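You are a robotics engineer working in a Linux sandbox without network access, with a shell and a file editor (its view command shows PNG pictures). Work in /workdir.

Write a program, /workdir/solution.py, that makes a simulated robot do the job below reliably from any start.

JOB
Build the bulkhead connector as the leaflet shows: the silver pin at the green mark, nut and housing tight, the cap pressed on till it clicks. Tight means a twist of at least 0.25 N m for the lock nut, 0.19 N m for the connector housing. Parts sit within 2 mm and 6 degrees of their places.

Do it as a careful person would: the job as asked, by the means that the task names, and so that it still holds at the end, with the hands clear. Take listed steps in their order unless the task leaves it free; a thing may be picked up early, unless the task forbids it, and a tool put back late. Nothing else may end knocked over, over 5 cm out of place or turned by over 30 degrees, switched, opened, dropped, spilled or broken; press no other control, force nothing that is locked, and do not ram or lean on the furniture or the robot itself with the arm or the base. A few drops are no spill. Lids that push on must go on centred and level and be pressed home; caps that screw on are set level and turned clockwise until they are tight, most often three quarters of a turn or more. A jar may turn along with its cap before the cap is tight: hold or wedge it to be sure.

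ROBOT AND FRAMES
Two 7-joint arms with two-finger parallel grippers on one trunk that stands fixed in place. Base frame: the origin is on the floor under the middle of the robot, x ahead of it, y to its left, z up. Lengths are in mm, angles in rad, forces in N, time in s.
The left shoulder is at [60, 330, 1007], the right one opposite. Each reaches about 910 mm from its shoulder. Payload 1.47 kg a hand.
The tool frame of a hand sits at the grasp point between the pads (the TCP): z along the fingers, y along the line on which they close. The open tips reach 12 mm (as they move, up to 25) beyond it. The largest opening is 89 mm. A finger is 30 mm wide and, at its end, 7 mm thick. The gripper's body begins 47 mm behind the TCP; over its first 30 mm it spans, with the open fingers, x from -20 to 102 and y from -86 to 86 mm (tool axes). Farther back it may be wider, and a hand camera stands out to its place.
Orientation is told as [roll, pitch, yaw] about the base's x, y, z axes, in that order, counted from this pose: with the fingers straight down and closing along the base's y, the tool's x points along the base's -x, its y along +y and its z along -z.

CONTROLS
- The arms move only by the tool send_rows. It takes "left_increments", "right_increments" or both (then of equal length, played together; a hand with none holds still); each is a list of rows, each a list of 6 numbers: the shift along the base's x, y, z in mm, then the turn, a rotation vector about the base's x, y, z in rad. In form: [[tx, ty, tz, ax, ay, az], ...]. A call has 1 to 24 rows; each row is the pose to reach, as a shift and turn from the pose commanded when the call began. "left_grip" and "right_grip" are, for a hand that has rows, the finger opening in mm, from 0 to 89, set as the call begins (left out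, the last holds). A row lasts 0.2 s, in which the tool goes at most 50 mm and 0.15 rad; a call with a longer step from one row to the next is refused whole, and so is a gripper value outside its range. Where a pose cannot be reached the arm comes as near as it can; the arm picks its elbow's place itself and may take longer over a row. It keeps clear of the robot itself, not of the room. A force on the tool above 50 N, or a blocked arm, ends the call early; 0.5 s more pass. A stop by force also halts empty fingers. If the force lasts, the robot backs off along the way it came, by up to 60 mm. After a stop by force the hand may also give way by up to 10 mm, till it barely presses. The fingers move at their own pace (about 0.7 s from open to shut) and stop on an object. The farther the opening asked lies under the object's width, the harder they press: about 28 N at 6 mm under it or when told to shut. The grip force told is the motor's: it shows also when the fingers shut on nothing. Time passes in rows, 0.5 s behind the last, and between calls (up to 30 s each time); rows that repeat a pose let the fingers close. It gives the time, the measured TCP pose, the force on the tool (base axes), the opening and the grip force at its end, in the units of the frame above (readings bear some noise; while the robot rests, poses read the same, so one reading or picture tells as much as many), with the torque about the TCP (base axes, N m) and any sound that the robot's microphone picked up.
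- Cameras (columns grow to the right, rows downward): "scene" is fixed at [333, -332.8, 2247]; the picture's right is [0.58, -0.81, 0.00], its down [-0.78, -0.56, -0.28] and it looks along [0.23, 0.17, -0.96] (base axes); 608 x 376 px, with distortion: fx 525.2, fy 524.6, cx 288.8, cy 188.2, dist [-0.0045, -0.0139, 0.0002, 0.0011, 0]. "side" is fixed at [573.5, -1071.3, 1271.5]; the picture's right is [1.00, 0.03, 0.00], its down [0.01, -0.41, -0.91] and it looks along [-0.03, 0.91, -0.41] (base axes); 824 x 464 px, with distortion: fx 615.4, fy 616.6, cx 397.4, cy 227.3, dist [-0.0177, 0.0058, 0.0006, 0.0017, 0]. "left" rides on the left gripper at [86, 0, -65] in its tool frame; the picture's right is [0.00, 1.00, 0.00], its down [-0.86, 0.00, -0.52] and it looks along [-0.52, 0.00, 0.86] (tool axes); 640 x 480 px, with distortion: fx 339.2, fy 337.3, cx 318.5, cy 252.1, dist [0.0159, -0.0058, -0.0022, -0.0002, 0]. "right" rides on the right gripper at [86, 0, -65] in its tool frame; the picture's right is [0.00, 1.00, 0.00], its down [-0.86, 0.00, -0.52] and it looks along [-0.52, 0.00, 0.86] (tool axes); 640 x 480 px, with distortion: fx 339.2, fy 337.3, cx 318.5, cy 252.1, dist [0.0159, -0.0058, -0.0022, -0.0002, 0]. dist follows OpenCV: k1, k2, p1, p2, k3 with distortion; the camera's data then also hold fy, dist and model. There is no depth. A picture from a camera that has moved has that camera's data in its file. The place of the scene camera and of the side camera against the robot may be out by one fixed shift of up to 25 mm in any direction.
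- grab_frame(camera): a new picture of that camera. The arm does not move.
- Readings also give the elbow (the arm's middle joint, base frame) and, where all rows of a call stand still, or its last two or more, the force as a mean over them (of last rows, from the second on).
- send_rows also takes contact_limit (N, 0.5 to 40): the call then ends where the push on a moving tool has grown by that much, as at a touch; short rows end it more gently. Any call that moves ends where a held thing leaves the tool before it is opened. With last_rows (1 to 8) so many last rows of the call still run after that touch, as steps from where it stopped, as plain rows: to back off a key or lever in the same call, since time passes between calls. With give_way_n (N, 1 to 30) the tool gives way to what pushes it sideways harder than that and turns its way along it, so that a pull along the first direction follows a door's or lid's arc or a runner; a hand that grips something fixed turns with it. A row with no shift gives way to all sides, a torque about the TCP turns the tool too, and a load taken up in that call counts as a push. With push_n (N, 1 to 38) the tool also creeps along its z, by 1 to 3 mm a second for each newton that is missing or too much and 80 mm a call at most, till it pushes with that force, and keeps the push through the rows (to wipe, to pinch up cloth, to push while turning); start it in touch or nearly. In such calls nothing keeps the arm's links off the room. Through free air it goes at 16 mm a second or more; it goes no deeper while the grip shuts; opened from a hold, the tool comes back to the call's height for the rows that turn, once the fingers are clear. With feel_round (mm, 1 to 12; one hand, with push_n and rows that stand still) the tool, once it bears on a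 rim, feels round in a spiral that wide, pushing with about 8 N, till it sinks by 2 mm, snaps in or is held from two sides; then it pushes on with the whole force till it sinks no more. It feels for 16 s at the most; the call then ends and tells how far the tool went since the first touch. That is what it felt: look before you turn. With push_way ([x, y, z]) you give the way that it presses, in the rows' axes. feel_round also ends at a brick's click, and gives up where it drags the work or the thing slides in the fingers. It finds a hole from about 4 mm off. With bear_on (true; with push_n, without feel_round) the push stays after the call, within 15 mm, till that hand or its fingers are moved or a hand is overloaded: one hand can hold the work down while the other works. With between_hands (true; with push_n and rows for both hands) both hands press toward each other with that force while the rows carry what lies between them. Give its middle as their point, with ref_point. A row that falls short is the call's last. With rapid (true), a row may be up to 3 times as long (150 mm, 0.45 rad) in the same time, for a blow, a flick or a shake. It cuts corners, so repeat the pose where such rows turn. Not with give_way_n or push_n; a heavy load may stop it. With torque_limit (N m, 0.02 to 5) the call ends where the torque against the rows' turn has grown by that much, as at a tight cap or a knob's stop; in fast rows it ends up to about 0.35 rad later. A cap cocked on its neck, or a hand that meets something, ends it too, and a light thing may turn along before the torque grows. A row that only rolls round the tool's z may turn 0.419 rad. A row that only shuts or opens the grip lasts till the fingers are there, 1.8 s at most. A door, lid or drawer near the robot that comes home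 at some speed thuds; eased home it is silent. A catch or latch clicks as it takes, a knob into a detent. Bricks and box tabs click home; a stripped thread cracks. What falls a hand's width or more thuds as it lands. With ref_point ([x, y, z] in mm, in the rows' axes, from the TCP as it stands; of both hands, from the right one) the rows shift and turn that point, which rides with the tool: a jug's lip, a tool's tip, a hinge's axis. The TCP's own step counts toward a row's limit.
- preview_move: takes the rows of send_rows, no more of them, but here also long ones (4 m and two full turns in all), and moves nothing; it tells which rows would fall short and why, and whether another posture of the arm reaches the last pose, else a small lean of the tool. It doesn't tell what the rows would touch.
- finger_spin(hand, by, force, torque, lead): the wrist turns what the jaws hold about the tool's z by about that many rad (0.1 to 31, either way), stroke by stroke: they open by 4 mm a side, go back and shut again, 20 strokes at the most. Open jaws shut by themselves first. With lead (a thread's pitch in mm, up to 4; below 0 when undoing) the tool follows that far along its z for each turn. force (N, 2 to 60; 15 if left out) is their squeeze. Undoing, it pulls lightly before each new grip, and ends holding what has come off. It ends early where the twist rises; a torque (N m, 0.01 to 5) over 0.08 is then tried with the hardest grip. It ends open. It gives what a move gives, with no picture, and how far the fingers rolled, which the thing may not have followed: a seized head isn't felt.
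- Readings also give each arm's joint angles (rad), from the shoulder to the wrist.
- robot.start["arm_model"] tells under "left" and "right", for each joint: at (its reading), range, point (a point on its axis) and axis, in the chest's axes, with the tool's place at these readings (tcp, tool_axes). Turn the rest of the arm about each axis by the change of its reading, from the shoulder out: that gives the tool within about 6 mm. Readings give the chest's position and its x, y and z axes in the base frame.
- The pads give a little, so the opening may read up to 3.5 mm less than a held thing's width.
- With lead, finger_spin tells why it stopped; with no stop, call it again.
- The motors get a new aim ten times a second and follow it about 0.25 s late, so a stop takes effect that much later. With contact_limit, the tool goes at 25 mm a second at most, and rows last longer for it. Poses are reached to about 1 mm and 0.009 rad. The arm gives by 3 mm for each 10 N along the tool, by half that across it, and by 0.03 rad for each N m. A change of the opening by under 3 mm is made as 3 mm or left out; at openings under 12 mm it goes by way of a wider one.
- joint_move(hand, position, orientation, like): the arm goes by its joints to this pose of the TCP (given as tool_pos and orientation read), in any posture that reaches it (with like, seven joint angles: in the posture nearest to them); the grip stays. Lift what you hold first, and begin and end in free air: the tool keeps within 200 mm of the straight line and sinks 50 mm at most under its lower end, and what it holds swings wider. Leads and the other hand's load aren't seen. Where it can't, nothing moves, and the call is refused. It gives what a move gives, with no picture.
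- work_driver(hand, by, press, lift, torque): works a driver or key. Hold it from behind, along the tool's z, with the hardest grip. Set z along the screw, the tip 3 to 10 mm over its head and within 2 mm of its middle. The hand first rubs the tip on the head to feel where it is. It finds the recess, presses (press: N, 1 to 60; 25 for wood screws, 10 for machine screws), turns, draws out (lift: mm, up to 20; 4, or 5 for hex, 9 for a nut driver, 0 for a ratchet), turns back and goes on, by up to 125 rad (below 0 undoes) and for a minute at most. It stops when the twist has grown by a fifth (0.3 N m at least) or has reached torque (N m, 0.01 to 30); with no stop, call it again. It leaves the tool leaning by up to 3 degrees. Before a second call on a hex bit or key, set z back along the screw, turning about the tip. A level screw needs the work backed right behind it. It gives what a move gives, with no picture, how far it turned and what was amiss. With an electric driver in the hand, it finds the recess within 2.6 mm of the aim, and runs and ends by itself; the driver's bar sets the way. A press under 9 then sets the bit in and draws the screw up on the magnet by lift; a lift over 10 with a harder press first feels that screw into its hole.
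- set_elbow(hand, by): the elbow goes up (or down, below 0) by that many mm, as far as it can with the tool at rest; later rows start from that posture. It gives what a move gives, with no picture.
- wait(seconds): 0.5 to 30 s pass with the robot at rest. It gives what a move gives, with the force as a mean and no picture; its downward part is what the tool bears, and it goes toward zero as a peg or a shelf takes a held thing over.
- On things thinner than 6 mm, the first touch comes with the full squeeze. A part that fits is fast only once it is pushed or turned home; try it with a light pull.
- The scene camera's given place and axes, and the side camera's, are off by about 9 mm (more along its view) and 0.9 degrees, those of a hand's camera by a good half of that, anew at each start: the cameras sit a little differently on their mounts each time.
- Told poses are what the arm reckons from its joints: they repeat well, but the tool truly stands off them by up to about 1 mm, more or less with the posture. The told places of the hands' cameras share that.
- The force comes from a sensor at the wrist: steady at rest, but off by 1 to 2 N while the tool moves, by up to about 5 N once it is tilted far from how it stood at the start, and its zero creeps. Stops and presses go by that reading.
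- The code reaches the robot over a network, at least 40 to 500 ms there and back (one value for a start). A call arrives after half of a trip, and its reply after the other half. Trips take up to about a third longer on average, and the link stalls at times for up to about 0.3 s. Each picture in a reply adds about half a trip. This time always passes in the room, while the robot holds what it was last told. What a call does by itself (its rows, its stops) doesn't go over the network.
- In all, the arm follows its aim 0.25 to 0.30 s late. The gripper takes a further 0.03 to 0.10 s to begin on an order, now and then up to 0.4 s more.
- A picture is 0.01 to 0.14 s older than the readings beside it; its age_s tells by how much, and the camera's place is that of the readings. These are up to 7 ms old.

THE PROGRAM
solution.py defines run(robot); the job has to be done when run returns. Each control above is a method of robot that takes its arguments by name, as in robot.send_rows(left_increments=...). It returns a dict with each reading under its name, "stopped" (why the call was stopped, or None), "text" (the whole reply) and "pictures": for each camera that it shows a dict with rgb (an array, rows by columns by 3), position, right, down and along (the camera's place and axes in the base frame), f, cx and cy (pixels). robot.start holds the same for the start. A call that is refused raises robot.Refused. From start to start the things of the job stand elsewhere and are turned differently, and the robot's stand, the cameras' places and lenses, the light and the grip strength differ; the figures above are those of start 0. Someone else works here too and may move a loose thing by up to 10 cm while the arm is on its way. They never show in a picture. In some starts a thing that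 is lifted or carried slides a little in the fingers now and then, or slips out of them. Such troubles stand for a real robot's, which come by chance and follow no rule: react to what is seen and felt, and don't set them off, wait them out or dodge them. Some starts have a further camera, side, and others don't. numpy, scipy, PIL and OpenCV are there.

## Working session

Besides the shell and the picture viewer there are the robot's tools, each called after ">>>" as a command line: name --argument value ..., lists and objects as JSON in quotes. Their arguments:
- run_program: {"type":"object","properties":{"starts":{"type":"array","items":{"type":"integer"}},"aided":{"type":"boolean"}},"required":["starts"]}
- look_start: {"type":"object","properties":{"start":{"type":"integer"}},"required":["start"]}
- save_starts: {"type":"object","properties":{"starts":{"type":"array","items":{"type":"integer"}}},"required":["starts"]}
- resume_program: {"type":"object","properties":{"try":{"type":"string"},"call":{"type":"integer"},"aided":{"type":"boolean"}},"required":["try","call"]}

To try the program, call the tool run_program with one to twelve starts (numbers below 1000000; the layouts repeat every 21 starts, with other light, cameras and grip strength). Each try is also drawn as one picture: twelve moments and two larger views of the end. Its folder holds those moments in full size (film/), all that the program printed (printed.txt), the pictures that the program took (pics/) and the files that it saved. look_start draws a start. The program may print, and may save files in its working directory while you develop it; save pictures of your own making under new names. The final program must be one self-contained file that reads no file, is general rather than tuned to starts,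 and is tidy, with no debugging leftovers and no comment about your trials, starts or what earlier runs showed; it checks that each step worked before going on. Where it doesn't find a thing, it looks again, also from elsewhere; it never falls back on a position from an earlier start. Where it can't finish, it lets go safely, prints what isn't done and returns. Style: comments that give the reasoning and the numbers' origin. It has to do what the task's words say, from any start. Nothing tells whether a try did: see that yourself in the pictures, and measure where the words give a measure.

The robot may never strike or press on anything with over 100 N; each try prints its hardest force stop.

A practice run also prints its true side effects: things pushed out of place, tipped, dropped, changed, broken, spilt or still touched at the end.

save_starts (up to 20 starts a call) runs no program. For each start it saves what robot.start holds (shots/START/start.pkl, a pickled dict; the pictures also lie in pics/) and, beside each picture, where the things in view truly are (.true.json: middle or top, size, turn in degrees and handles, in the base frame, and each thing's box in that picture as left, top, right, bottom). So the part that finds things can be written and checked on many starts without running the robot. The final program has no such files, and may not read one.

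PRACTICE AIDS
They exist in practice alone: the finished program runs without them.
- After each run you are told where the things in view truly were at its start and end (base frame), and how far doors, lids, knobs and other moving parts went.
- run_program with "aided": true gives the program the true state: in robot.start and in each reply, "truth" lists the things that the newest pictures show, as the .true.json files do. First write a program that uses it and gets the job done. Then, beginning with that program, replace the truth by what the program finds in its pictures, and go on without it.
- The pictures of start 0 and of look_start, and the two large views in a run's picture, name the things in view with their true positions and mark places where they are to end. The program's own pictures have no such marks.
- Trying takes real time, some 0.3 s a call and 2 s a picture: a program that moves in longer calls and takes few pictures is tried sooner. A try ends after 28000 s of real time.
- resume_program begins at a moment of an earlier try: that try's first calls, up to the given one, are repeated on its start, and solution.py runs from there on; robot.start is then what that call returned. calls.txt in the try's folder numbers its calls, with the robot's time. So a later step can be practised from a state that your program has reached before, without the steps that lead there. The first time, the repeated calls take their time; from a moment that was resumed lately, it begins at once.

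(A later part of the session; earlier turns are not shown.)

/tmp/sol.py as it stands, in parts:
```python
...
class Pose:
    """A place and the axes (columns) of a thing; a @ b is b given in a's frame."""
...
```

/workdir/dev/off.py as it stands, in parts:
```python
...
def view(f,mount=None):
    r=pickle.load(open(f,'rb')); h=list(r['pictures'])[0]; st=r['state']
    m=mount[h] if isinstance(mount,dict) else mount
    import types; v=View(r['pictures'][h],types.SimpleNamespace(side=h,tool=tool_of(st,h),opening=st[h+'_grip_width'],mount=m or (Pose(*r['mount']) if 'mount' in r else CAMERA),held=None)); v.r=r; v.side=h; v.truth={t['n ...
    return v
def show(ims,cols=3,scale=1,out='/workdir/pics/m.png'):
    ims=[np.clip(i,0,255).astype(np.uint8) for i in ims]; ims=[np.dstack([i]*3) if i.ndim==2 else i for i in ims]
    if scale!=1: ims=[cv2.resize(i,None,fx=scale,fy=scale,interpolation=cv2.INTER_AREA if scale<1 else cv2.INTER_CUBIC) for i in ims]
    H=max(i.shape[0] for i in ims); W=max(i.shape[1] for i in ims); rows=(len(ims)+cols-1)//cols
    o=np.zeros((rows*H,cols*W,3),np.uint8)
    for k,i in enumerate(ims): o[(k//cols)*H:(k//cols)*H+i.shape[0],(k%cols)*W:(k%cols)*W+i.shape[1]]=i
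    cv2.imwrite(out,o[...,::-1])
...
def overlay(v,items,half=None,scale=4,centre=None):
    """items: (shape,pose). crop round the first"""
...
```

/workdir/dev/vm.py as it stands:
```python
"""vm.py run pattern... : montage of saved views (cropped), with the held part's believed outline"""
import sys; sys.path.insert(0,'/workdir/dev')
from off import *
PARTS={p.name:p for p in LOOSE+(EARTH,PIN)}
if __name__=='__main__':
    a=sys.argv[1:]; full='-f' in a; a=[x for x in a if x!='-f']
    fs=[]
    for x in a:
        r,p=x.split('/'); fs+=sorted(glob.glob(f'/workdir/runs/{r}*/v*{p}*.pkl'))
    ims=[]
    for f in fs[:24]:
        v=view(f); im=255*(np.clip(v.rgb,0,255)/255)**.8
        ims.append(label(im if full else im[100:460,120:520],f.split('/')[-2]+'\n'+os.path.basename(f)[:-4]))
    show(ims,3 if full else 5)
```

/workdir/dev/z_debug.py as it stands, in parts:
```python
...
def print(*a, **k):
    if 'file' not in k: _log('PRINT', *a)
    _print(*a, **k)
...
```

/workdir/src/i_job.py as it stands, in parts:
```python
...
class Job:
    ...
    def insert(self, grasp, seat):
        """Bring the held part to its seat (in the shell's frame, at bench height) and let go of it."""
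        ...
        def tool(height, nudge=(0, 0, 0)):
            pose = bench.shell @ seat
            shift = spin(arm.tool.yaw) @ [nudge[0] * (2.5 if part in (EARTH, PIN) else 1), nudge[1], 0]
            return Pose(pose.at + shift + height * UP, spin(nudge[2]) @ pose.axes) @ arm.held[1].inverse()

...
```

```bash
cd /workdir; sed -n '/STEP lower_insert/,$p' runs/023_start3/log.txt | grep -v "l bear\|r bear\|anchor\|  look" | cut -c1-230
```

```text
STEP lower_insert call 123 cpu 17
 take lower insert left h57 lean 19 turn -112 gap 7 [718.5 297.2 740. ] yaw 21.6 tilt 0.0 spare 104
  resight [718.8 296.8 740. ] yaw 21.1 tilt 0.0 [0.97] err [ 0.4 -0.3  0.5] dyaw 0.1 truetilt 0
    l lower t330 n8 [714.7 291.  785.5] e [-0.5 -0.3  0.3] h57 F [ 0.   0.  -0.1] Mz 0.0 w 56.0 0.0 
    l grip t331 n1 [714.7 291.1 785.5] e [0.  0.1 0. ] h58 F [-0.1  0.1  0.1] Mz -0.01 w 42.0 21.0 
  inhand lower insert moved [-0.1 -0.  -0.1] [0.  0.9 0.5] [0.73, 0.73] | before err [-0.1  0.1  0.4] dyaw -0.8 truetilt 0 | after err [-0.1  0.   0.3] dyaw -0.2 truetilt 0
    l lower t345 n12 [661.    6.1 812.3] e [-0.1 -0.4 -1.1] h-55 F [-0.1  0.3 -0.8] Mz 0.0 w 42.0 21.4 
    l grip t346 n1 [661.    6.  813.4] e [ 0.  -0.1  1.1] h-55 F [-0.1  0.2 -0.3] Mz -0.01 w 52.0 0.1 
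  inspect lower insert want 24 [-0.7 -0.3 24.6] yaw -90.3 tilt 1.8 [0.95] err [ 0.1 -0.3  0.9] dyaw -0.0 truetilt 0
STEP pins call 138 cpu 17
 take silver pin right h3 lean 19 turn 25 gap 7 [ 685.5 -185.7  744.4] yaw 0.0 tilt 0.0 spare 164
  resight [ 685.4 -185.8  744. ] yaw 0.0 tilt 0.0 [0.81] err [ 0.4 -0.8 -0.5] dyaw 0.0 truetilt 0
    r lower t364 n15 [ 678.7 -186.3  826.9] e [ 0.1 -0.1 -0.3] h3 F [0.4 0.2 0.2] Mz -0.02 w 19.6 0.1 
    r grip t365 n1 [ 678.9 -186.3  827.1] e [0.2 0.  0.2] h3 F [0.3 0.4 0.3] Mz -0.02 w 6.0 23.8 
  inhand silver pin moved [-7.9  0.4 -3.6] [ 0.4  6.7 -0. ] [0.32, 0.43] | before err [ 0.5 -1.7 -0.8] dyaw 0.0 truetilt 1 | after err [-2.1 -3.  -4.6] dyaw 0.0 truetilt 1
  inhand silver pin moved [-2.6  0.7 -0.5] [ 0.5  1.5 -0. ] [0.42, 0.12] | before err [-1.6 -2.1 -4.2] dyaw 0.0 truetilt 7 | after err [-3.  -2.4 -4.8] dyaw 0.0 truetilt 7
    r lower t377 n12 [657.3 -17.7 876.9] e [ 0.5 -0.6 13.7] h28 F [0.9 0.5 0.5] Mz -0.01 w 6.0 23.2 ['stopped in row 9 (right hand): F']
    r lower t381 n9 [659.1 -15.6 866.5] e [0.1 0.3 3.3] h28 F [-0.8 -0.2  4.9] Mz 0.0 w 6.0 22.8 
    r grip t382 n1 [659.  -15.7 866.3] e [-0.1 -0.1 -0.2] h28 F [ 0.6  0.1 -0.2] Mz 0.0 w 16.0 0.1 
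 take gold pin right h0 lean 19 turn 28 gap 7 [ 645.3 -221.7  744.2] yaw 0.0 tilt 0.0 spare 210
    r glide t384 n4 [658.8 -15.7 871.1] e [-0.2  0.  -2.3] h28 F [ 0.5  0.2 -0.3] Mz -0.01 w 16.0 0.0 
  resight [ 645.3 -221.6  744.6] yaw 0.0 tilt 0.0 [0.77] err [ 0.3 -0.6  0.6] dyaw 0.0 truetilt 0
    r lower t392 n14 [ 638.4 -222.1  828.1] e [-0.1 -0.4  0.4] h0 F [0.4 0.5 0.1] Mz -0.05 w 20.0 0.1 
    r grip t393 n1 [ 638.5 -222.1  828.1] e [0.1 0.  0. ] h0 F [0.4 0.3 0. ] Mz -0.03 w 5.6 23.1 
  inhand gold pin moved [-1.2 -0.4  6.6] [ 0.1  1.8 -0. ] [0.33, 0.43] | before err [ 0.2 -0.9 -0. ] dyaw 0.0 truetilt 1 | after err [ 0.5 -1.3  6.6] dyaw 0.0 truetilt 1
  inhand gold pin moved [0. 0. 0.] [0. 0. 0.] [0.26, 0.23] | before err [ 0.8 -1.7  6.1] dyaw 0.0 truetilt 2 | after err [ 0.8 -1.7  6.1] dyaw 0.0 truetilt 2
    r lower t405 n7 [647.4 -12.  862.1] e [ 0.3 -0.2 -0.5] h29 F [ 0.5  0.5 -0.4] Mz -0.02 w 5.6 23.0 
    r grip t406 n1 [647.4 -12.  862.1] e [0. 0. 0.] h29 F [0.6 0.3 0.1] Mz 0.0 w 16.0 0.0 
 take gold pin right h4 lean 19 turn 26 gap 7 [ 645.4 -185.6  744.4] yaw 0.0 tilt 0.0 spare 202
  resight [ 645.6 -186.   744.2] yaw 0.0 tilt 0.0 [0.81] err [ 0.6 -1.   0.2] dyaw 0.0 truetilt 0
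    r lower t416 n14 [ 638.6 -187.2  827.3] e [-0.2 -0.7 -0.1] h4 F [ 0.6  0.3 -0.1] Mz -0.02 w 20.0 0.0 
    r grip t417 n1 [ 638.6 -187.1  827.5] e [0.  0.1 0.2] h4 F [0.9 0.2 0.1] Mz -0.01 w 6.0 23.2 
  inhand gold pin moved [-5.5 -0.4  6.1] [-0.2  8.5  0. ] [0.22, 0.53] | before err [ 1.2 -1.2 -0.7] dyaw 0.0 truetilt 0 | after err [ 1.8 -1.2  5. ] dyaw 0.0 truetilt 0
  inhand gold pin moved [ 3.1 -0.4  1.3] [-0.2 -1.9 -0. ] [0.31, 0.31] | before err [ 1.3 -1.7  5.2] dyaw 0.0 truetilt 9 | after err [ 3.  -1.1  6.4] dyaw 0.0 truetilt 9
    r lower t428 n6 [642.4  -0.9 865.2] e [0.3 0.5 2.3] h30 F [-0.2 -0.7  3.3] Mz 0.01 w 6.0 23.0 
    r grip t429 n1 [642.3  -1.2 863.3] e [-0.1 -0.3 -1.9] h30 F [0.8 0.2 0.3] Mz 0.0 w 16.0 0.0 
 take gold pin right h17 lean 19 turn 12 gap 7 [ 645.8 -150.   744. ] yaw 0.0 tilt 0.0 spare 194
  resight [ 645.6 -150.3  744.1] yaw 0.0 tilt 0.0 [0.85] err [ 0.6 -1.3  0.1] dyaw 0.0 truetilt 0
    r lower t439 n14 [ 639.2 -152.   826.7] e [ 0.1  0.3 -0.5] h17 F [0.5 0.1 0.2] Mz 0.0 w 20.0 0.0 
    r grip t440 n1 [ 639.4 -151.9  827.1] e [0.2 0.1 0.4] h17 F [0.7 0.1 0.4] Mz 0.0 w 6.0 23.1 
  inhand gold pin moved [0. 0. 0.] [0. 0. 0.] [0.21, 0.28] | before err [ 0.3 -1.6 -1.3] dyaw 0.0 truetilt 0 | after err [ 0.3 -1.6 -1.3] dyaw 0.0 truetilt 0
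    r lower t451 n11 [658.6   8.9 862.2] e [-0.5  0.4 -0.3] h29 F [ 0.9  0.3 -0.2] Mz 0.0 w 6.0 22.8 
    r grip t452 n1 [658.6   9.  862.2] e [0.  0.1 0. ] h29 F [ 0.7  0.3 -0.1] Mz 0.0 w 16.0 0.1 
 take gold pin right h10 lean 19 turn 18 gap 7 [ 685.4 -222.4  744.4] yaw 0.0 tilt 0.0 spare 172
  resight [ 685.2 -221.9  744.6] yaw 0.0 tilt 0.0 [0.83] err [ 0.2 -0.9  0.6] dyaw 0.0 truetilt 0
    r lower t462 n14 [ 678.8 -222.9  826.8] e [ 0.4  0.1 -0.9] h9 F [0.6 0.5 0.3] Mz -0.03 w 20.0 0.0 
    r grip t463 n1 [ 679.  -222.9  827.8] e [0.2 0.  1. ] h9 F [ 0.7  0.5 -0.1] Mz -0.03 w 6.0 22.8 
    r glide t469 n16 [673.9  -7.6 907.1] e [ 4.1  2.7 17.6] h27 F [ 1.2  0.9 18.6] Mz -0.02 w 6.0 22.7 
    r glide t471 n7 [669.6 -10.4 951.3] e [ -4.3  -2.8 -18.7] h27 F [ 0.8  0.6 -0.1] Mz -0.02 w 6.0 23.0 
  unwind right [ 480.5 -399.   999.3] [-0.049, -0.412, -0.127, 2.464, 0.007, 0.738, -0.176] 
  inhand gold pin moved [ 3.  -0.1  2.2] [-0.1 -1.9 -0. ] [0.32, 0.36] | before err [ 1.8 -0.9 -8.4] dyaw 0.0 truetilt 6 | after err [ 3.3 -0.2 -6.2] dyaw 0.0 truetilt 6
    r lower t485 n10 [669.2 -11.5 860.9] e [ 0.1 -1.1 -1.3] h28 F [0.8 0.3 0.1] Mz -0.02 w 6.0 23.2 ['stopped in row 10 (right hand): F']
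    r grip t486 n1 [669.1 -11.5 860.9] e [-0.1  0.   0. ] h28 F [0.6 0.8 0.1] Mz -0.03 w 16.0 0.1 
 take gold pin right h16 lean 19 turn 12 gap 7 [ 685.3 -149.9  744.3] yaw 0.0 tilt 0.0 spare 156
  resight [ 685.3 -150.   744.2] yaw 0.0 tilt 0.0 [0.94] err [ 0.3 -1.   0.2] dyaw 0.0 truetilt 0
    r lower t496 n14 [ 679.  -151.9  826.7] e [ 0.2  0.  -0.7] h16 F [0.5 0.8 0.1] Mz -0.04 w 20.0 0.1 
    r grip t497 n1 [ 678.9 -152.   827.9] e [-0.1 -0.1  1.2] h16 F [0.3 0.4 0. ] Mz -0.03 w 6.0 22.4 
  inhand gold pin moved [-5.3  0.2 -2.7] [ 0.3  5.3 -0. ] [0.11, 0.37] | before err [ 0.3 -1.1 -0.4] dyaw 0.0 truetilt 0 | after err [-1.1 -1.9 -3.3] dyaw 0.0 truetilt 0
  inhand gold pin moved [0. 0. 0.] [0. 0. 0.] [0.14, 0.07] | before err [-0.  -1.9 -3.5] dyaw 0.0 truetilt 5 | after err [-0.  -1.9 -3.5] dyaw 0.0 truetilt 5
    r lower t509 n12 [668.1   0.9 877.9] e [ 1.   0.1 14.8] h29 F [0.7 0.4 0.4] Mz -0.01 w 6.0 23.0 ['stopped in row 9 (right hand): F']
    r lower t512 n10 [670.4   2.1 878.2] e [ 1.2  0.1 15.1] h29 F [0.5 0.6 0.4] Mz -0.02 w 6.0 23.1 ['stopped in row 7 (right hand): F']
    r lower t516 n10 [665.5  -0.7 863.5] e [ 0.6 -0.2  0.4] h29 F [1.  0.9 0.7] Mz -0.02 w 6.0 23.2 
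    r grip t518 n1 [665.   -1.  862.4] e [-0.5 -0.3 -1.1] h29 F [ 0.9  0.4 -0.1] Mz -0.01 w 16.0 0.0 
STEP seal call 232 cpu 20
 take seal disc right h7 lean 19 turn -3 gap 7 [564.2  43.6 740. ] yaw -27.4 tilt 0.0 spare 163
  resight [565.4  42.7 740. ] yaw -29.1 tilt 0.0 [0.66] err [ 1.4 -0.3  0.5] dyaw -2.1 truetilt 0
    r lower t527 n6 [564.6  43.2 769.3] e [0.4 0.7 0.5] h7 F [0.4 0.6 0. ] Mz -0.04 w 56.0 0.1 
    r grip t528 n1 [564.7  43.3 769.4] e [0.1 0.1 0.1] h7 F [0.  0.4 1.8] Mz -0.04 w 38.8 5.0 
    r glide t530 n9 [564.7  42.4 872.3] e [ 0.  -0.9 -1.1] h7 F [ 0.7  0.6 -0.2] Mz -0.05 w 36.4 0.1 ['stopped in row 8 (right hand): the held thing left the tool; the commanded pose is now the measured one']
PRINT the seal disc slipped out of the fingers; looking again
 take seal disc right h7 lean 19 turn 48 gap 7 [568.1  46.7 740. ] yaw -18.2 tilt 0.0 spare 158
  resight [568.9  45.8 740. ] yaw -16.6 tilt 0.0 [0.67] err [ 0.9 -0.2  0.5] dyaw 1.4 truetilt 0
    r lower t550 n6 [567.2  46.2 768.5] e [-0.6  0.5 -0.3] h7 F [0.5 0.7 0.2] Mz -0.05 w 56.4 0.2 
    r grip t552 n1 [567.7  45.9 768.7] e [ 0.5 -0.3  0.2] h7 F [0.6 0.6 0.1] Mz -0.04 w 38.8 5.4 
  inhand seal disc moved [-1.4  0.2 -3.2] [-0.1  1.8 -2.2] [0.45, 0.45] | before err [ 0.2 -1.1  0.2] dyaw 2.4 truetilt 0 | after err [-0.7 -2.  -3. ] dyaw 0.3 truetilt 0
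  inhand seal disc moved [-4.2 -0.1 -6.5] [-0.1  6.9  1.9] [0.36, 0.5] | before err [-0.8 -2.4 -3.4] dyaw -0.3 truetilt 2 | after err [-2.9 -5.4 -9.9] dyaw 1.4 truetilt 2
  inhand seal disc moved [ 0.3 -0.1  0.5] [0.1 0.7 0.9] [0.43, 0.4] | before err [ -1.5  -4.2 -10.7] dyaw 2.0 truetilt 8 | after err [ -1.3  -3.9 -10.2] dyaw 2.9 truetilt 8
    r lower t566 n23 [663.6  -2.8 853.9] e [ 0.5  0.3 22.9] h52 F [0.7 0.6 0. ] Mz 0.0 w 42.0 10.8 ['stopped in row 16 (right hand): F']
    r lower t570 n14 [664.1  -2.9 853.2] e [ 0.4 -0.6 22.2] h52 F [ 0.7  0.4 -0.1] Mz 0.02 w 42.0 11.6 ['stopped in row 7 (right hand): F']
    r lower t575 n14 [662.5  -3.6 831.3] e [0.  0.2 0.3] h52 F [0.9 0.5 0.1] Mz 0.02 w 42.0 12.4 
    r grip t576 n1 [662.4  -3.6 831.3] e [-0.1  0.   0. ] h52 F [0.9 0.6 0.1] Mz 0.02 w 52.0 0.0 
  inspect seal disc want 55 [ 0.1  0.1 55.5] yaw -88.3 tilt 3.3 [0.61] err [ 0.3 -0.7 -0.8] dyaw 3.5 truetilt 0
STEP upper_insert call 264 cpu 22
 take upper insert left h-90 lean 19 turn 62 gap 7 [707.   96.5 740. ] yaw -32.3 tilt 0.0 spare 61
  resight [707.3  96.2 740. ] yaw -31.8 tilt 0.0 [0.81] err [0.3 0.2 0. ] dyaw 0.2 truetilt 0
    l lower t592 n8 [707.3 102.9 769.5] e [0.1 0.5 0.7] h-90 F [-0.1  0.1 -0.2] Mz 0.0 w 56.0 0.0 
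    l grip t594 n1 [707.3 102.8 769.3] e [ 0.  -0.1 -0.2] h-90 F [-0.1  0.  -0.3] Mz 0.01 w 41.2 23.6 
  inhand upper insert moved [-0.1  0.  -0.4] [0.1 0.5 0.3] [0.73, 0.74] | before err [ 0.6 -0.5  0.2] dyaw 0.2 truetilt 0 | after err [ 0.6 -0.5 -0.2] dyaw 0.5 truetilt 0
    l lower t606 n18 [658.3   3.4 833.1] e [ 0.2 -0.1  1.6] h-29 F [-0.4  0.1  2.1] Mz 0.0 w 41.2 23.3 
    l grip t607 n1 [658.1   3.6 831.7] e [-0.2  0.2 -1.4] h-29 F [-0.1  0.1 -0.3] Mz -0.01 w 51.6 0.1 
  inspect upper insert want 64 [-0.4  0.1 64.4] yaw -90.9 tilt 1.9 [0.8] err [ 0.1 -0.2  0. ] dyaw 0.3 truetilt 0
STEP housing call 279 cpu 23
 take housing left h-23 lean 31 turn 34 gap 7 [807.8  18.9 740. ] yaw 0.0 tilt 0.0 spare 40
  resight [807.3  20.2 740. ] yaw 0.0 tilt 0.0 [0.91] err [0.3 0.2 0. ] dyaw 0.0 truetilt 0
    l lower t621 n21 [797.4  25.2 781.1] e [ 0.5  0.7 -0.1] h-22 F [-0.1  0.  -0.3] Mz 0.0 w 69.6 0.1 
    l grip t622 n1 [797.3  24.9 781.1] e [-0.1 -0.3  0. ] h-22 F [-0.1  0.1 -0.3] Mz -0.01 w 55.6 23.5 
  inhand housing moved [-0.2 -0.1  0.1] [-0.1  0.5 -0. ] [0.75, 0.72] | before err [0.4 0.5 0.5] dyaw 0.0 truetilt 0 | after err [0.5 0.4 0.6] dyaw 0.0 truetilt 0
    l lower t636 n28 [654.2  -1.6 825.1] e [0.6 0.2 2. ] h12 F [ 0.5 -0.4  2.5] Mz 0.01 w 55.6 23.3 
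    l grip t637 n1 [653.8  -1.8 823.1] e [-0.4 -0.2 -2. ] h12 F [ 0.1  0.  -0.2] Mz 0.0 w 66.0 0.0 
  inspect housing want 44 [ 0.9  1.5 44.6] yaw -0.0 tilt 1.4 [0.69] err [0.  0.2 0.1] dyaw 0.0 truetilt 0
    l lower t655 n14 [664.4   0.3 816.2] e [ 0.1 -0.1  0. ] h91 F [ 0.   0.  -0.2] Mz 0.0 w 70.0 0.0 
    l grip t656 n1 [664.7   0.2 816.6] e [ 0.3 -0.1  0.4] h91 F [ 0.7 -1.  -0.2] Mz -0.03 w 55.6 24.0 
    l tighten t665 n39 [664.8   0.8 815.7] e [0.5 0.4 0.8] h-129 F [2.7 1.  2.2] Mz 0.03 w 55.6 23.9 
    l grip t666 n1 [663.6   0.4 814.9] e [-1.2 -0.4 -0.8] h-129 F [ 0.   0.  -0.4] Mz 0.0 w 70.0 0.1 
    l grip t677 n1 [664.7   0.7 816.4] e [0.2 0.  0.1] h91 F [ 0.5 -0.2 -0.3] Mz -0.01 w 55.6 23.3 
    l tighten t686 n39 [664.8   0.6 815.4] e [0.5 0.2 0.5] h-128 F [ 2.2  1.4 -0.3] Mz 0.03 w 55.6 23.7 
    l grip t688 n1 [664.3   0.4 815.3] e [-0.5 -0.2 -0.1] h-128 F [ 0.   0.  -0.3] Mz 0.0 w 70.0 0.2 
    l grip t698 n1 [664.6   1.  815.8] e [0.3 0.2 0.2] h91 F [1.1 0.4 0.1] Mz 0.01 w 56.0 23.8 
    l tighten t708 n39 [664.6  -0.  814.7] e [ 0.3 -0.4 -0.2] h-128 F [ 1.6  0.5 -0.5] Mz 0.01 w 56.0 24.5 
    l grip t709 n1 [664.2  -0.3 815.6] e [-0.4 -0.3  0.9] h-128 F [-0.1  0.1 -0.5] Mz 0.0 w 70.0 0.1 
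    l grip t720 n1 [664.6   0.7 815.8] e [1.  0.1 0.3] h91 F [ 2.6 -0.3 -0.3] Mz 0.0 w 55.6 23.8 
    l tighten t729 n39 [664.4  -0.  814.9] e [ 0.1 -0.4 -0. ] h-129 F [ 1.4  0.1 -0.4] Mz 0.02 w 55.6 24.0 
    l grip t730 n1 [664.   -0.  814.5] e [-0.4  0.  -0.4] h-129 F [ 0.   0.1 -0.4] Mz 0.0 w 70.0 0.1 
    l grip t741 n1 [664.7   0.9 816.7] e [0.6 0.1 0.4] h91 F [2.3 0.1 0.1] Mz 0.01 w 55.6 23.9 
    l tighten t749 n39 [664.6   0.  815.9] e [ 0.3 -0.4  1. ] h-100 F [1.9 0.6 0.1] Mz -0.24 w 55.6 23.8 ['stopped in row 13 (left hand): the torque grew by the amount asked; the commanded pose is now the measured one']
    l grip t753 n1 [664.8  -0.1 815.7] e [-0.1  0.  -0.1] h-103 F [-0.1  0.3 -0.7] Mz 0.0 w 70.0 0.0 
  inspect housing want 38 [ 1.1  1.1 38.4] yaw -0.0 tilt 1.1 [0.66] err [ 0.6  0.6 -0.3] dyaw 0.0 truetilt 0
STEP ring call 331 cpu 23
 take coding ring right h11 lean 19 turn 17 gap 7 [ 799.3 -183.3  740. ] yaw -0.0 tilt 0.0 spare 48
  resight [ 799.1 -182.9  740. ] yaw -0.0 tilt 0.0 [0.71] err [ 0.1 -0.9  0. ] dyaw 0.0 truetilt 0
    r lower t772 n6 [ 797.8 -183.8  767.4] e [ 0.2 -0.6  0.5] h11 F [ 0.5  0.2 -0.1] Mz -0.02 w 68.8 0.1 
    r grip t773 n1 [ 797.9 -183.   767.5] e [0.1 0.8 0.1] h11 F [0.7 0.9 1.6] Mz -0.02 w 55.2 18.8 
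  inhand coding ring moved [ 0.1  0.1 -1.2] [-0.1  2.9 -0. ] [0.69, 0.69] | before err [-0.4 -1.8 -0.4] dyaw 0.0 truetilt 0 | after err [-0.1 -1.6 -1.6] dyaw 0.0 truetilt 0
  inhand coding ring moved [-0.  -0.  -0.1] [-0.1  0.3 -0. ] [0.69, 0.69] | before err [ 0.9 -0.9 -0.7] dyaw 0.0 truetilt 3 | after err [ 0.9 -0.9 -0.8] dyaw 0.0 truetilt 3
    r lower t785 n16 [663.3  -1.9 841.6] e [0.4 0.4 1. ] h28 F [0.7 0.6 1.7] Mz -0.02 w 55.2 19.6 
    r grip t786 n1 [662.7  -2.7 839.9] e [-0.6 -0.8 -1.7] h28 F [ 0.9  0.4 -0.3] Mz -0.01 w 65.2 0.0 
  inspect coding ring want 74 [ 0.5  0.3 75.8] yaw -0.0 tilt 0.7 [0.73] err [ 0.7 -0.8  1. ] dyaw 0.0 truetilt 0
STEP cap call 347 cpu 24
 take cap right h-32 lean 19 turn 61 gap 7 [ 693.9 -355.7  740. ] yaw -0.0 tilt 0.0 spare 159
  resight [ 694.5 -355.8  740. ] yaw 5.0 tilt 0.0 [0.99] err [ 0.5 -1.8  0.5] dyaw 0.0 truetilt 0
    r lower t798 n8 [ 690.  -352.5  767.6] e [ 0.2  0.3 -0.3] h-32 F [ 0.7  0.2 -0.3] Mz -0.04 w 68.8 0.0 
    r grip t799 n1 [ 689.7 -352.6  767.3] e [-0.3 -0.1 -0.3] h-32 F [ 0.4  0.5 -0.3] Mz -0.05 w 54.8 21.1 
    r glide t801 n9 [ 689.7 -352.7  857.4] e [  0.   -0.1 -19.9] h-32 F [ 0.5  0.3 -0.6] Mz -0.05 w 48.0 0.1 ['stopped in row 6 (right hand): the held thing left the tool; the commanded pose is now the measured one']
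PRINT the cap slipped out of the fingers; looking again
 take cap right h-32 lean 19 turn 61 gap 7 [ 688.  -352.5  740. ] yaw 0.0 tilt 0.0 spare 165
  resight [ 688.7 -352.3  740. ] yaw -6.2 tilt 0.0 [0.99] err [ 0.7 -1.3  0.5] dyaw 0.0 truetilt 0
    r lower t811 n8 [ 684.1 -350.1  767.7] e [ 0.1 -0.7 -0.2] h-32 F [ 0.5  0.5 -0.2] Mz -0.04 w 68.4 0.0 
    r grip t813 n1 [ 684.  -350.   767.8] e [-0.1  0.1  0.1] h-32 F [ 0.3  0.5 -0.2] Mz -0.04 w 54.8 21.2 
  inhand cap moved [-0.3  0.1 -0.7] [-0.1  0.1 -0. ] [0.87, 0.87] | before err [ 1.1 -0.4  0. ] dyaw 0.0 truetilt 0 | after err [ 0.8 -0.4 -0.6] dyaw 0.0 truetilt 0
    r lower t823 n8 [661.   -3.2 856.5] e [-0.   0.2  1.3] h29 F [0.3 0.3 1.4] Mz -0.02 w 54.8 20.8 
    r grip t824 n1 [660.7  -3.1 855.6] e [-0.3  0.1 -0.9] h29 F [ 0.8  0.5 -0.1] Mz -0.01 w 64.8 0.0 
  inspect cap want 89 [ 0.2  0.3 89.4] yaw -0.0 tilt 0.5 [1.0] err [ 0.8 -0.3  0. ] dyaw 0.0 truetilt 0
    r lower t832 n6 [665.8  -0.5 868.1] e [0.3 0.2 2.7] h29 F [0.1 0.2 3.2] Mz -0.02 w 0.0 17.9 
    r press t834 n8 [665.8  -0.8 866.9] e [ 0.  -0.3 -1.2] h29 F [-7.2 -4.9 20.5] Mz -0.01 w 0.0 18.4 ['heard: snap']
    r glide t836 n6 [665.7  -0.5 876.2] e [ -0.1   0.3 -15.7] h29 F [0.4 0.4 0. ] Mz -0.02 w 0.0 19.1 
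  press cap (20,) above -0.5
END call 376 cpu 25
```

View /workdir/runs/023_start3/film.png

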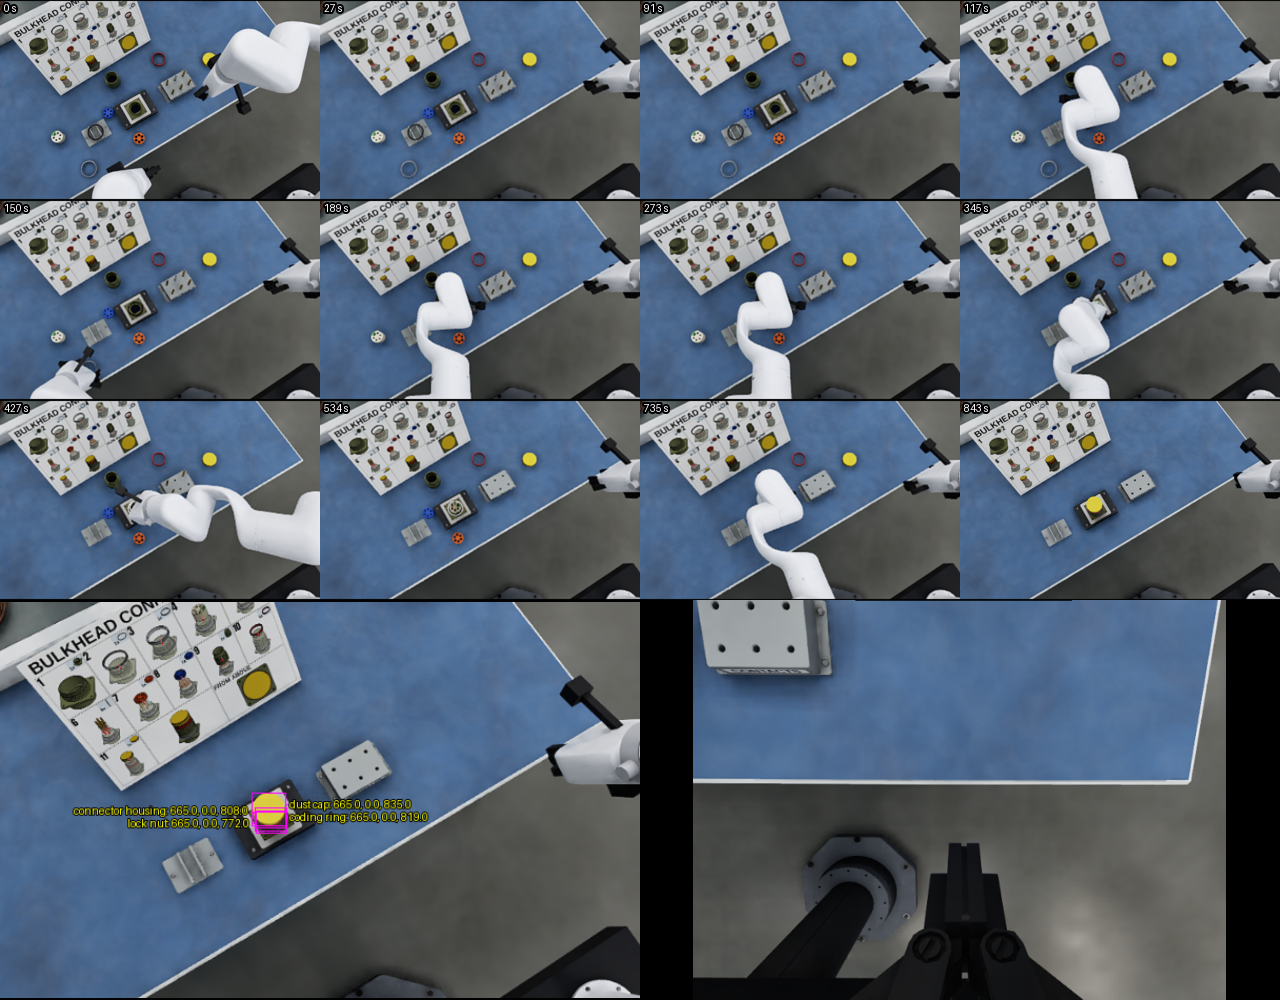

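```bash
cd /workdir; python dev/vm.py 023_start3/pins_insert 023_start3/seal_insert 023_start2/seal_insert 023_start2/pins_look; sed -n '/STEP pins/,/STEP upper/p' runs/023_start2/log.txt | grep "inhand\|PRINT\|lower" | cut -c1-230
```

```text
    r lower t442 n15 [ 678.3 -186.   827. ] e [ 0.2 -0.5  0.1] h3 F [ 0.1 -0.5  0.1] Mz 0.02 w 19.7 0.1 
  inhand silver pin moved [ 0.5 -0.5  2.7] [-0.3 -1.4 -0. ] [0.41, 0.28] | before err [-0.   0.2 -1. ] dyaw 0.0 truetilt 0 | after err [-0.4 -0.3  1.6] dyaw 0.0 truetilt 0
  inhand silver pin moved [0.5 0.3 1.2] [ 0.1  0.1 -0. ] [0.44, 0.26] | before err [-0.2 -0.6  1.4] dyaw 0.0 truetilt 1 | after err [ 0.2 -0.1  2.6] dyaw 0.0 truetilt 1
    r lower t458 n9 [660.4 -14.4 862. ] e [ 0.7  0.8 -0.3] h28 F [ 0.1 -0.4  0.3] Mz 0.02 w 5.9 26.8 
    r lower t470 n14 [ 638.3 -220.   827.7] e [-0.   0.7  0.1] h1 F [ 0.1 -0.2  0.2] Mz 0.02 w 20.0 0.0 
  inhand gold pin moved [-0.3  1.3 -0.4] [ 0.9 -0.8  0. ] [0.33, 0.34] | before err [-0.2  0.3 -0.3] dyaw 0.0 truetilt 0 | after err [-1.3  0.4 -0.7] dyaw 0.0 truetilt 0
    r lower t483 n11 [649.4  -8.1 861.7] e [ 0.2  0.1 -0.6] h29 F [ 0.4 -0.3  0.1] Mz 0.03 w 5.7 27.5 
    r lower t495 n13 [ 637.9 -185.6  827.5] e [-0.2 -0.1  0.3] h4 F [ 0.2 -0.8  0.1] Mz 0.04 w 20.0 0.0 
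  inhand gold pin moved [-0.3 -0.9 -0. ] [-0.4 -1.3 -0. ] [0.32, 0.34] | before err [-0.3 -0.  -0.7] dyaw 0.0 truetilt 0 | after err [-1.  -1.1 -0.7] dyaw 0.0 truetilt 0
    r lower t508 n11 [649.6   4.1 861.9] e [-0.1 -0.3 -0.3] h29 F [ 0.5 -0.1  0.2] Mz 0.02 w 5.9 27.6 
    r lower t520 n14 [ 638.5 -151.   826.7] e [-0.1  0.1 -0.6] h17 F [ 0.4 -0.3  0.2] Mz 0.01 w 20.0 0.0 
  inhand gold pin moved [0. 0. 0.] [0. 0. 0.] [0.12, 0.1] | before err [-0.3  0.4 -0.3] dyaw 0.0 truetilt 1 | after err [-0.3  0.4 -0.3] dyaw 0.0 truetilt 1
    r lower t532 n10 [658.9   9.5 861.6] e [-0.3  0.3 -0.6] h30 F [ 0.4 -0.2  0.1] Mz 0.02 w 5.9 27.1 
    r lower t545 n14 [ 679.2 -221.7  827.2] e [0.8 0.1 0.1] h10 F [ 0.2 -0.1  0.2] Mz 0.0 w 20.0 0.0 
  inhand gold pin moved [-3.2  0.7  6.3] [ 0.6  2.4 -0. ] [0.22, 0.35] | before err [ 0.   0.1 -0.9] dyaw 0.0 truetilt 0 | after err [-1.4 -0.3  5.4] dyaw 0.0 truetilt 0
  inhand gold pin moved [ 0.5  0.3 -0.1] [ 0.3 -0.4 -0. ] [0.3, 0.37] | before err [-1.7 -0.2  6. ] dyaw 0.0 truetilt 2 | after err [-1.6 -0.1  5.9] dyaw 0.0 truetilt 2
    r lower t559 n8 [668.7  -8.5 861.2] e [-0.8  0.  -1.4] h28 F [-0.3 -0.1  0.4] Mz 0.03 w 5.9 27.5 
    r lower t571 n14 [ 678.1 -150.6  827.5] e [-0.4  0.2  0.4] h16 F [ 0.3 -0.6  0.4] Mz 0.04 w 20.0 0.1 
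  inhand gold pin moved [0. 0. 0.] [0. 0. 0.] [0.07, 0.26] | before err [ 0.4 -0.8 -0.6] dyaw 0.0 truetilt 0 | after err [ 0.4 -0.8 -0.6] dyaw 0.0 truetilt 0
    r lower t584 n11 [669.1   3.4 862. ] e [-0.4 -0.1 -0.2] h29 F [ 0.4 -0.2  0.4] Mz 0.02 w 5.9 26.7 
    l lower t601 n6 [745.8 208.9 769.3] e [-0.3 -0.7  0.5] h0 F [-0.2  0.4  0.3] Mz -0.03 w 55.9 0.0 
  inhand seal disc moved [-1.7 -0.3 -3.2] [-0.1  2.5 -0.1] [0.55, 0.61] | before err [ 0.  -0.6 -0.1] dyaw -0.0 truetilt 0 | after err [-1.2  0.3 -3.3] dyaw -0.2 truetilt 0
  inhand seal disc moved [-0.3 -0.  -0.7] [-0.1  3.6 -0.4] [0.62, 0.63] | before err [-0.9  1.3 -2.9] dyaw -0.1 truetilt 3 | after err [-0.9  1.3 -3.5] dyaw -0.5 truetilt 3
  inhand seal disc moved [-0.2  0.  -0.3] [0.1 0.6 0. ] [0.59, 0.59] | before err [-1.2  0.6 -4.3] dyaw 0.0 truetilt 6 | after err [-1.3  0.7 -4.7] dyaw 0.1 truetilt 6
    l lower t620 n23 [662.6   2.6 826.5] e [-0.1 -0.6  0.3] h-44 F [-0.7  0.7  1.3] Mz -0.04 w 41.3 10.8 
```

View /workdir/pics/m.png

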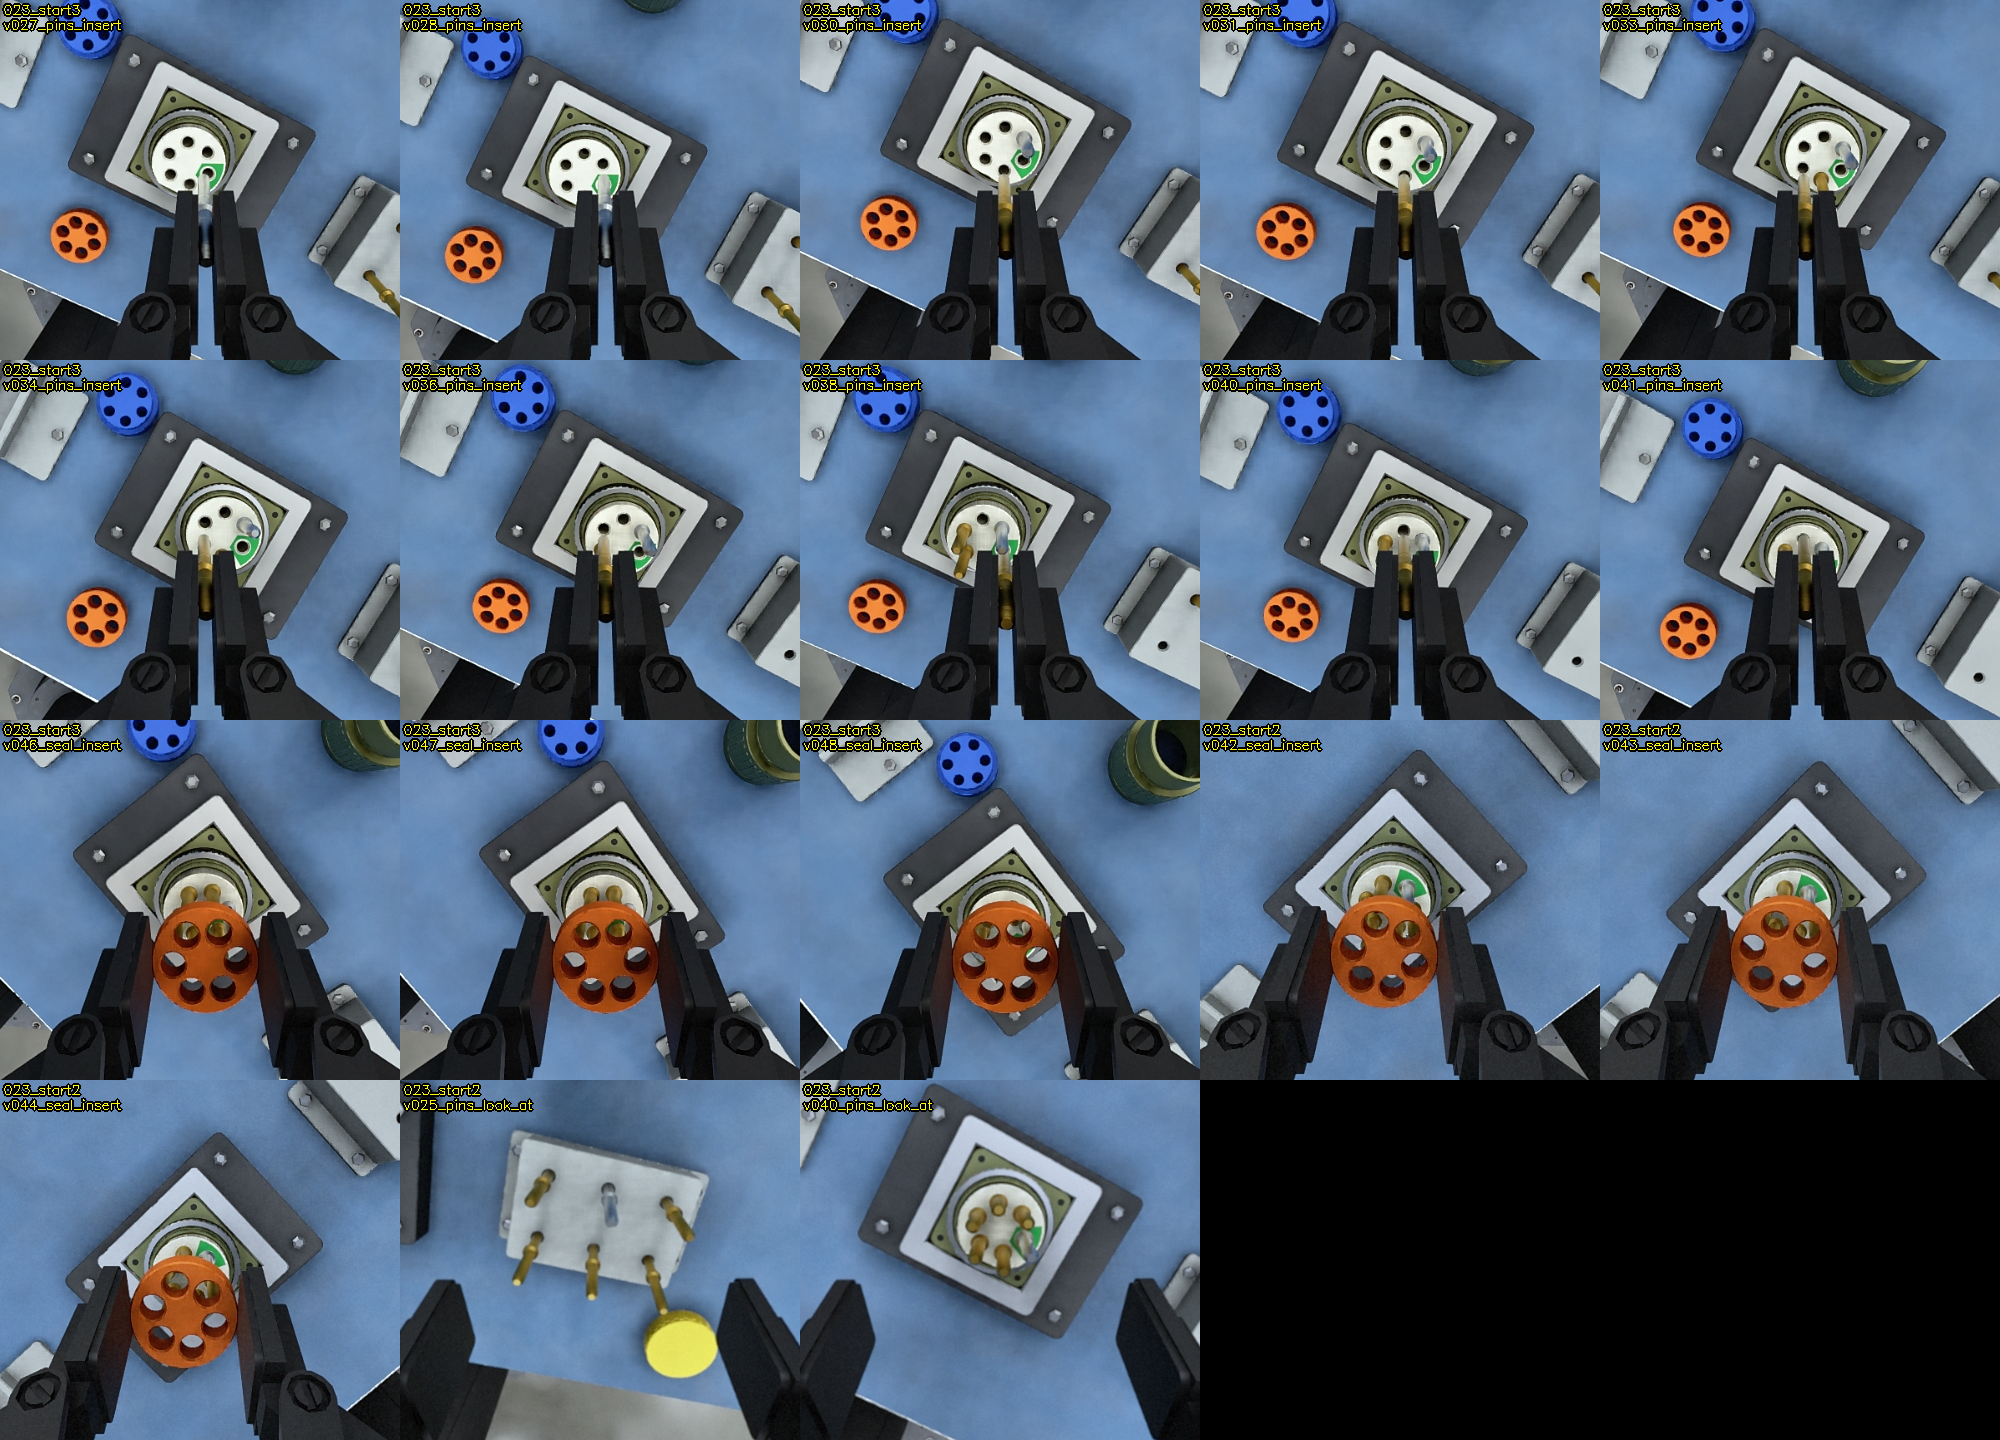

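```bash
cd /workdir; cat > /tmp/t.py <<'EOF'
import sys; sys.path.insert(0,'/workdir/dev')
from vm import *
ims=[]
for f in ['023_start3/v046','023_start2/v042','023_start3/v027','023_start3/v030','023_start2/v027','023_start2/v030']:
    f=glob.glob('/workdir/runs/'+f+'*')[0]; v=view(f)
    n,at,ax=v.r['held']; part=PARTS[n]; p=v.tool@Pose(at,ax)
    print(f,n,at,v.opening)
    v.rgb=255*(np.clip(v.rgb,0,255)/255)**.7
    ims.append(overlay(v,[(part.shape,p)],half=65,scale=5))
show(ims,3)
EOF
python /tmp/t.py
```

```text
/workdir/runs/023_start3/v046_seal_insert.pkl seal disc [-8.23  0.   27.52] 38.8
/workdir/runs/023_start2/v042_seal_insert.pkl seal disc [-8.04 -0.   28.33] 38.9
/workdir/runs/023_start3/v027_pins_insert.pkl silver pin [-20.61   0.    80.76] 6.0
/workdir/runs/023_start3/v030_pins_insert.pkl gold pin [-20.6    0.    81.26] 5.6
/workdir/runs/023_start2/v027_pins_insert.pkl silver pin [-20.72   0.    81.19] 5.9
/workdir/runs/023_start2/v030_pins_insert.pkl gold pin [-20.79   0.    80.98] 5.7
```

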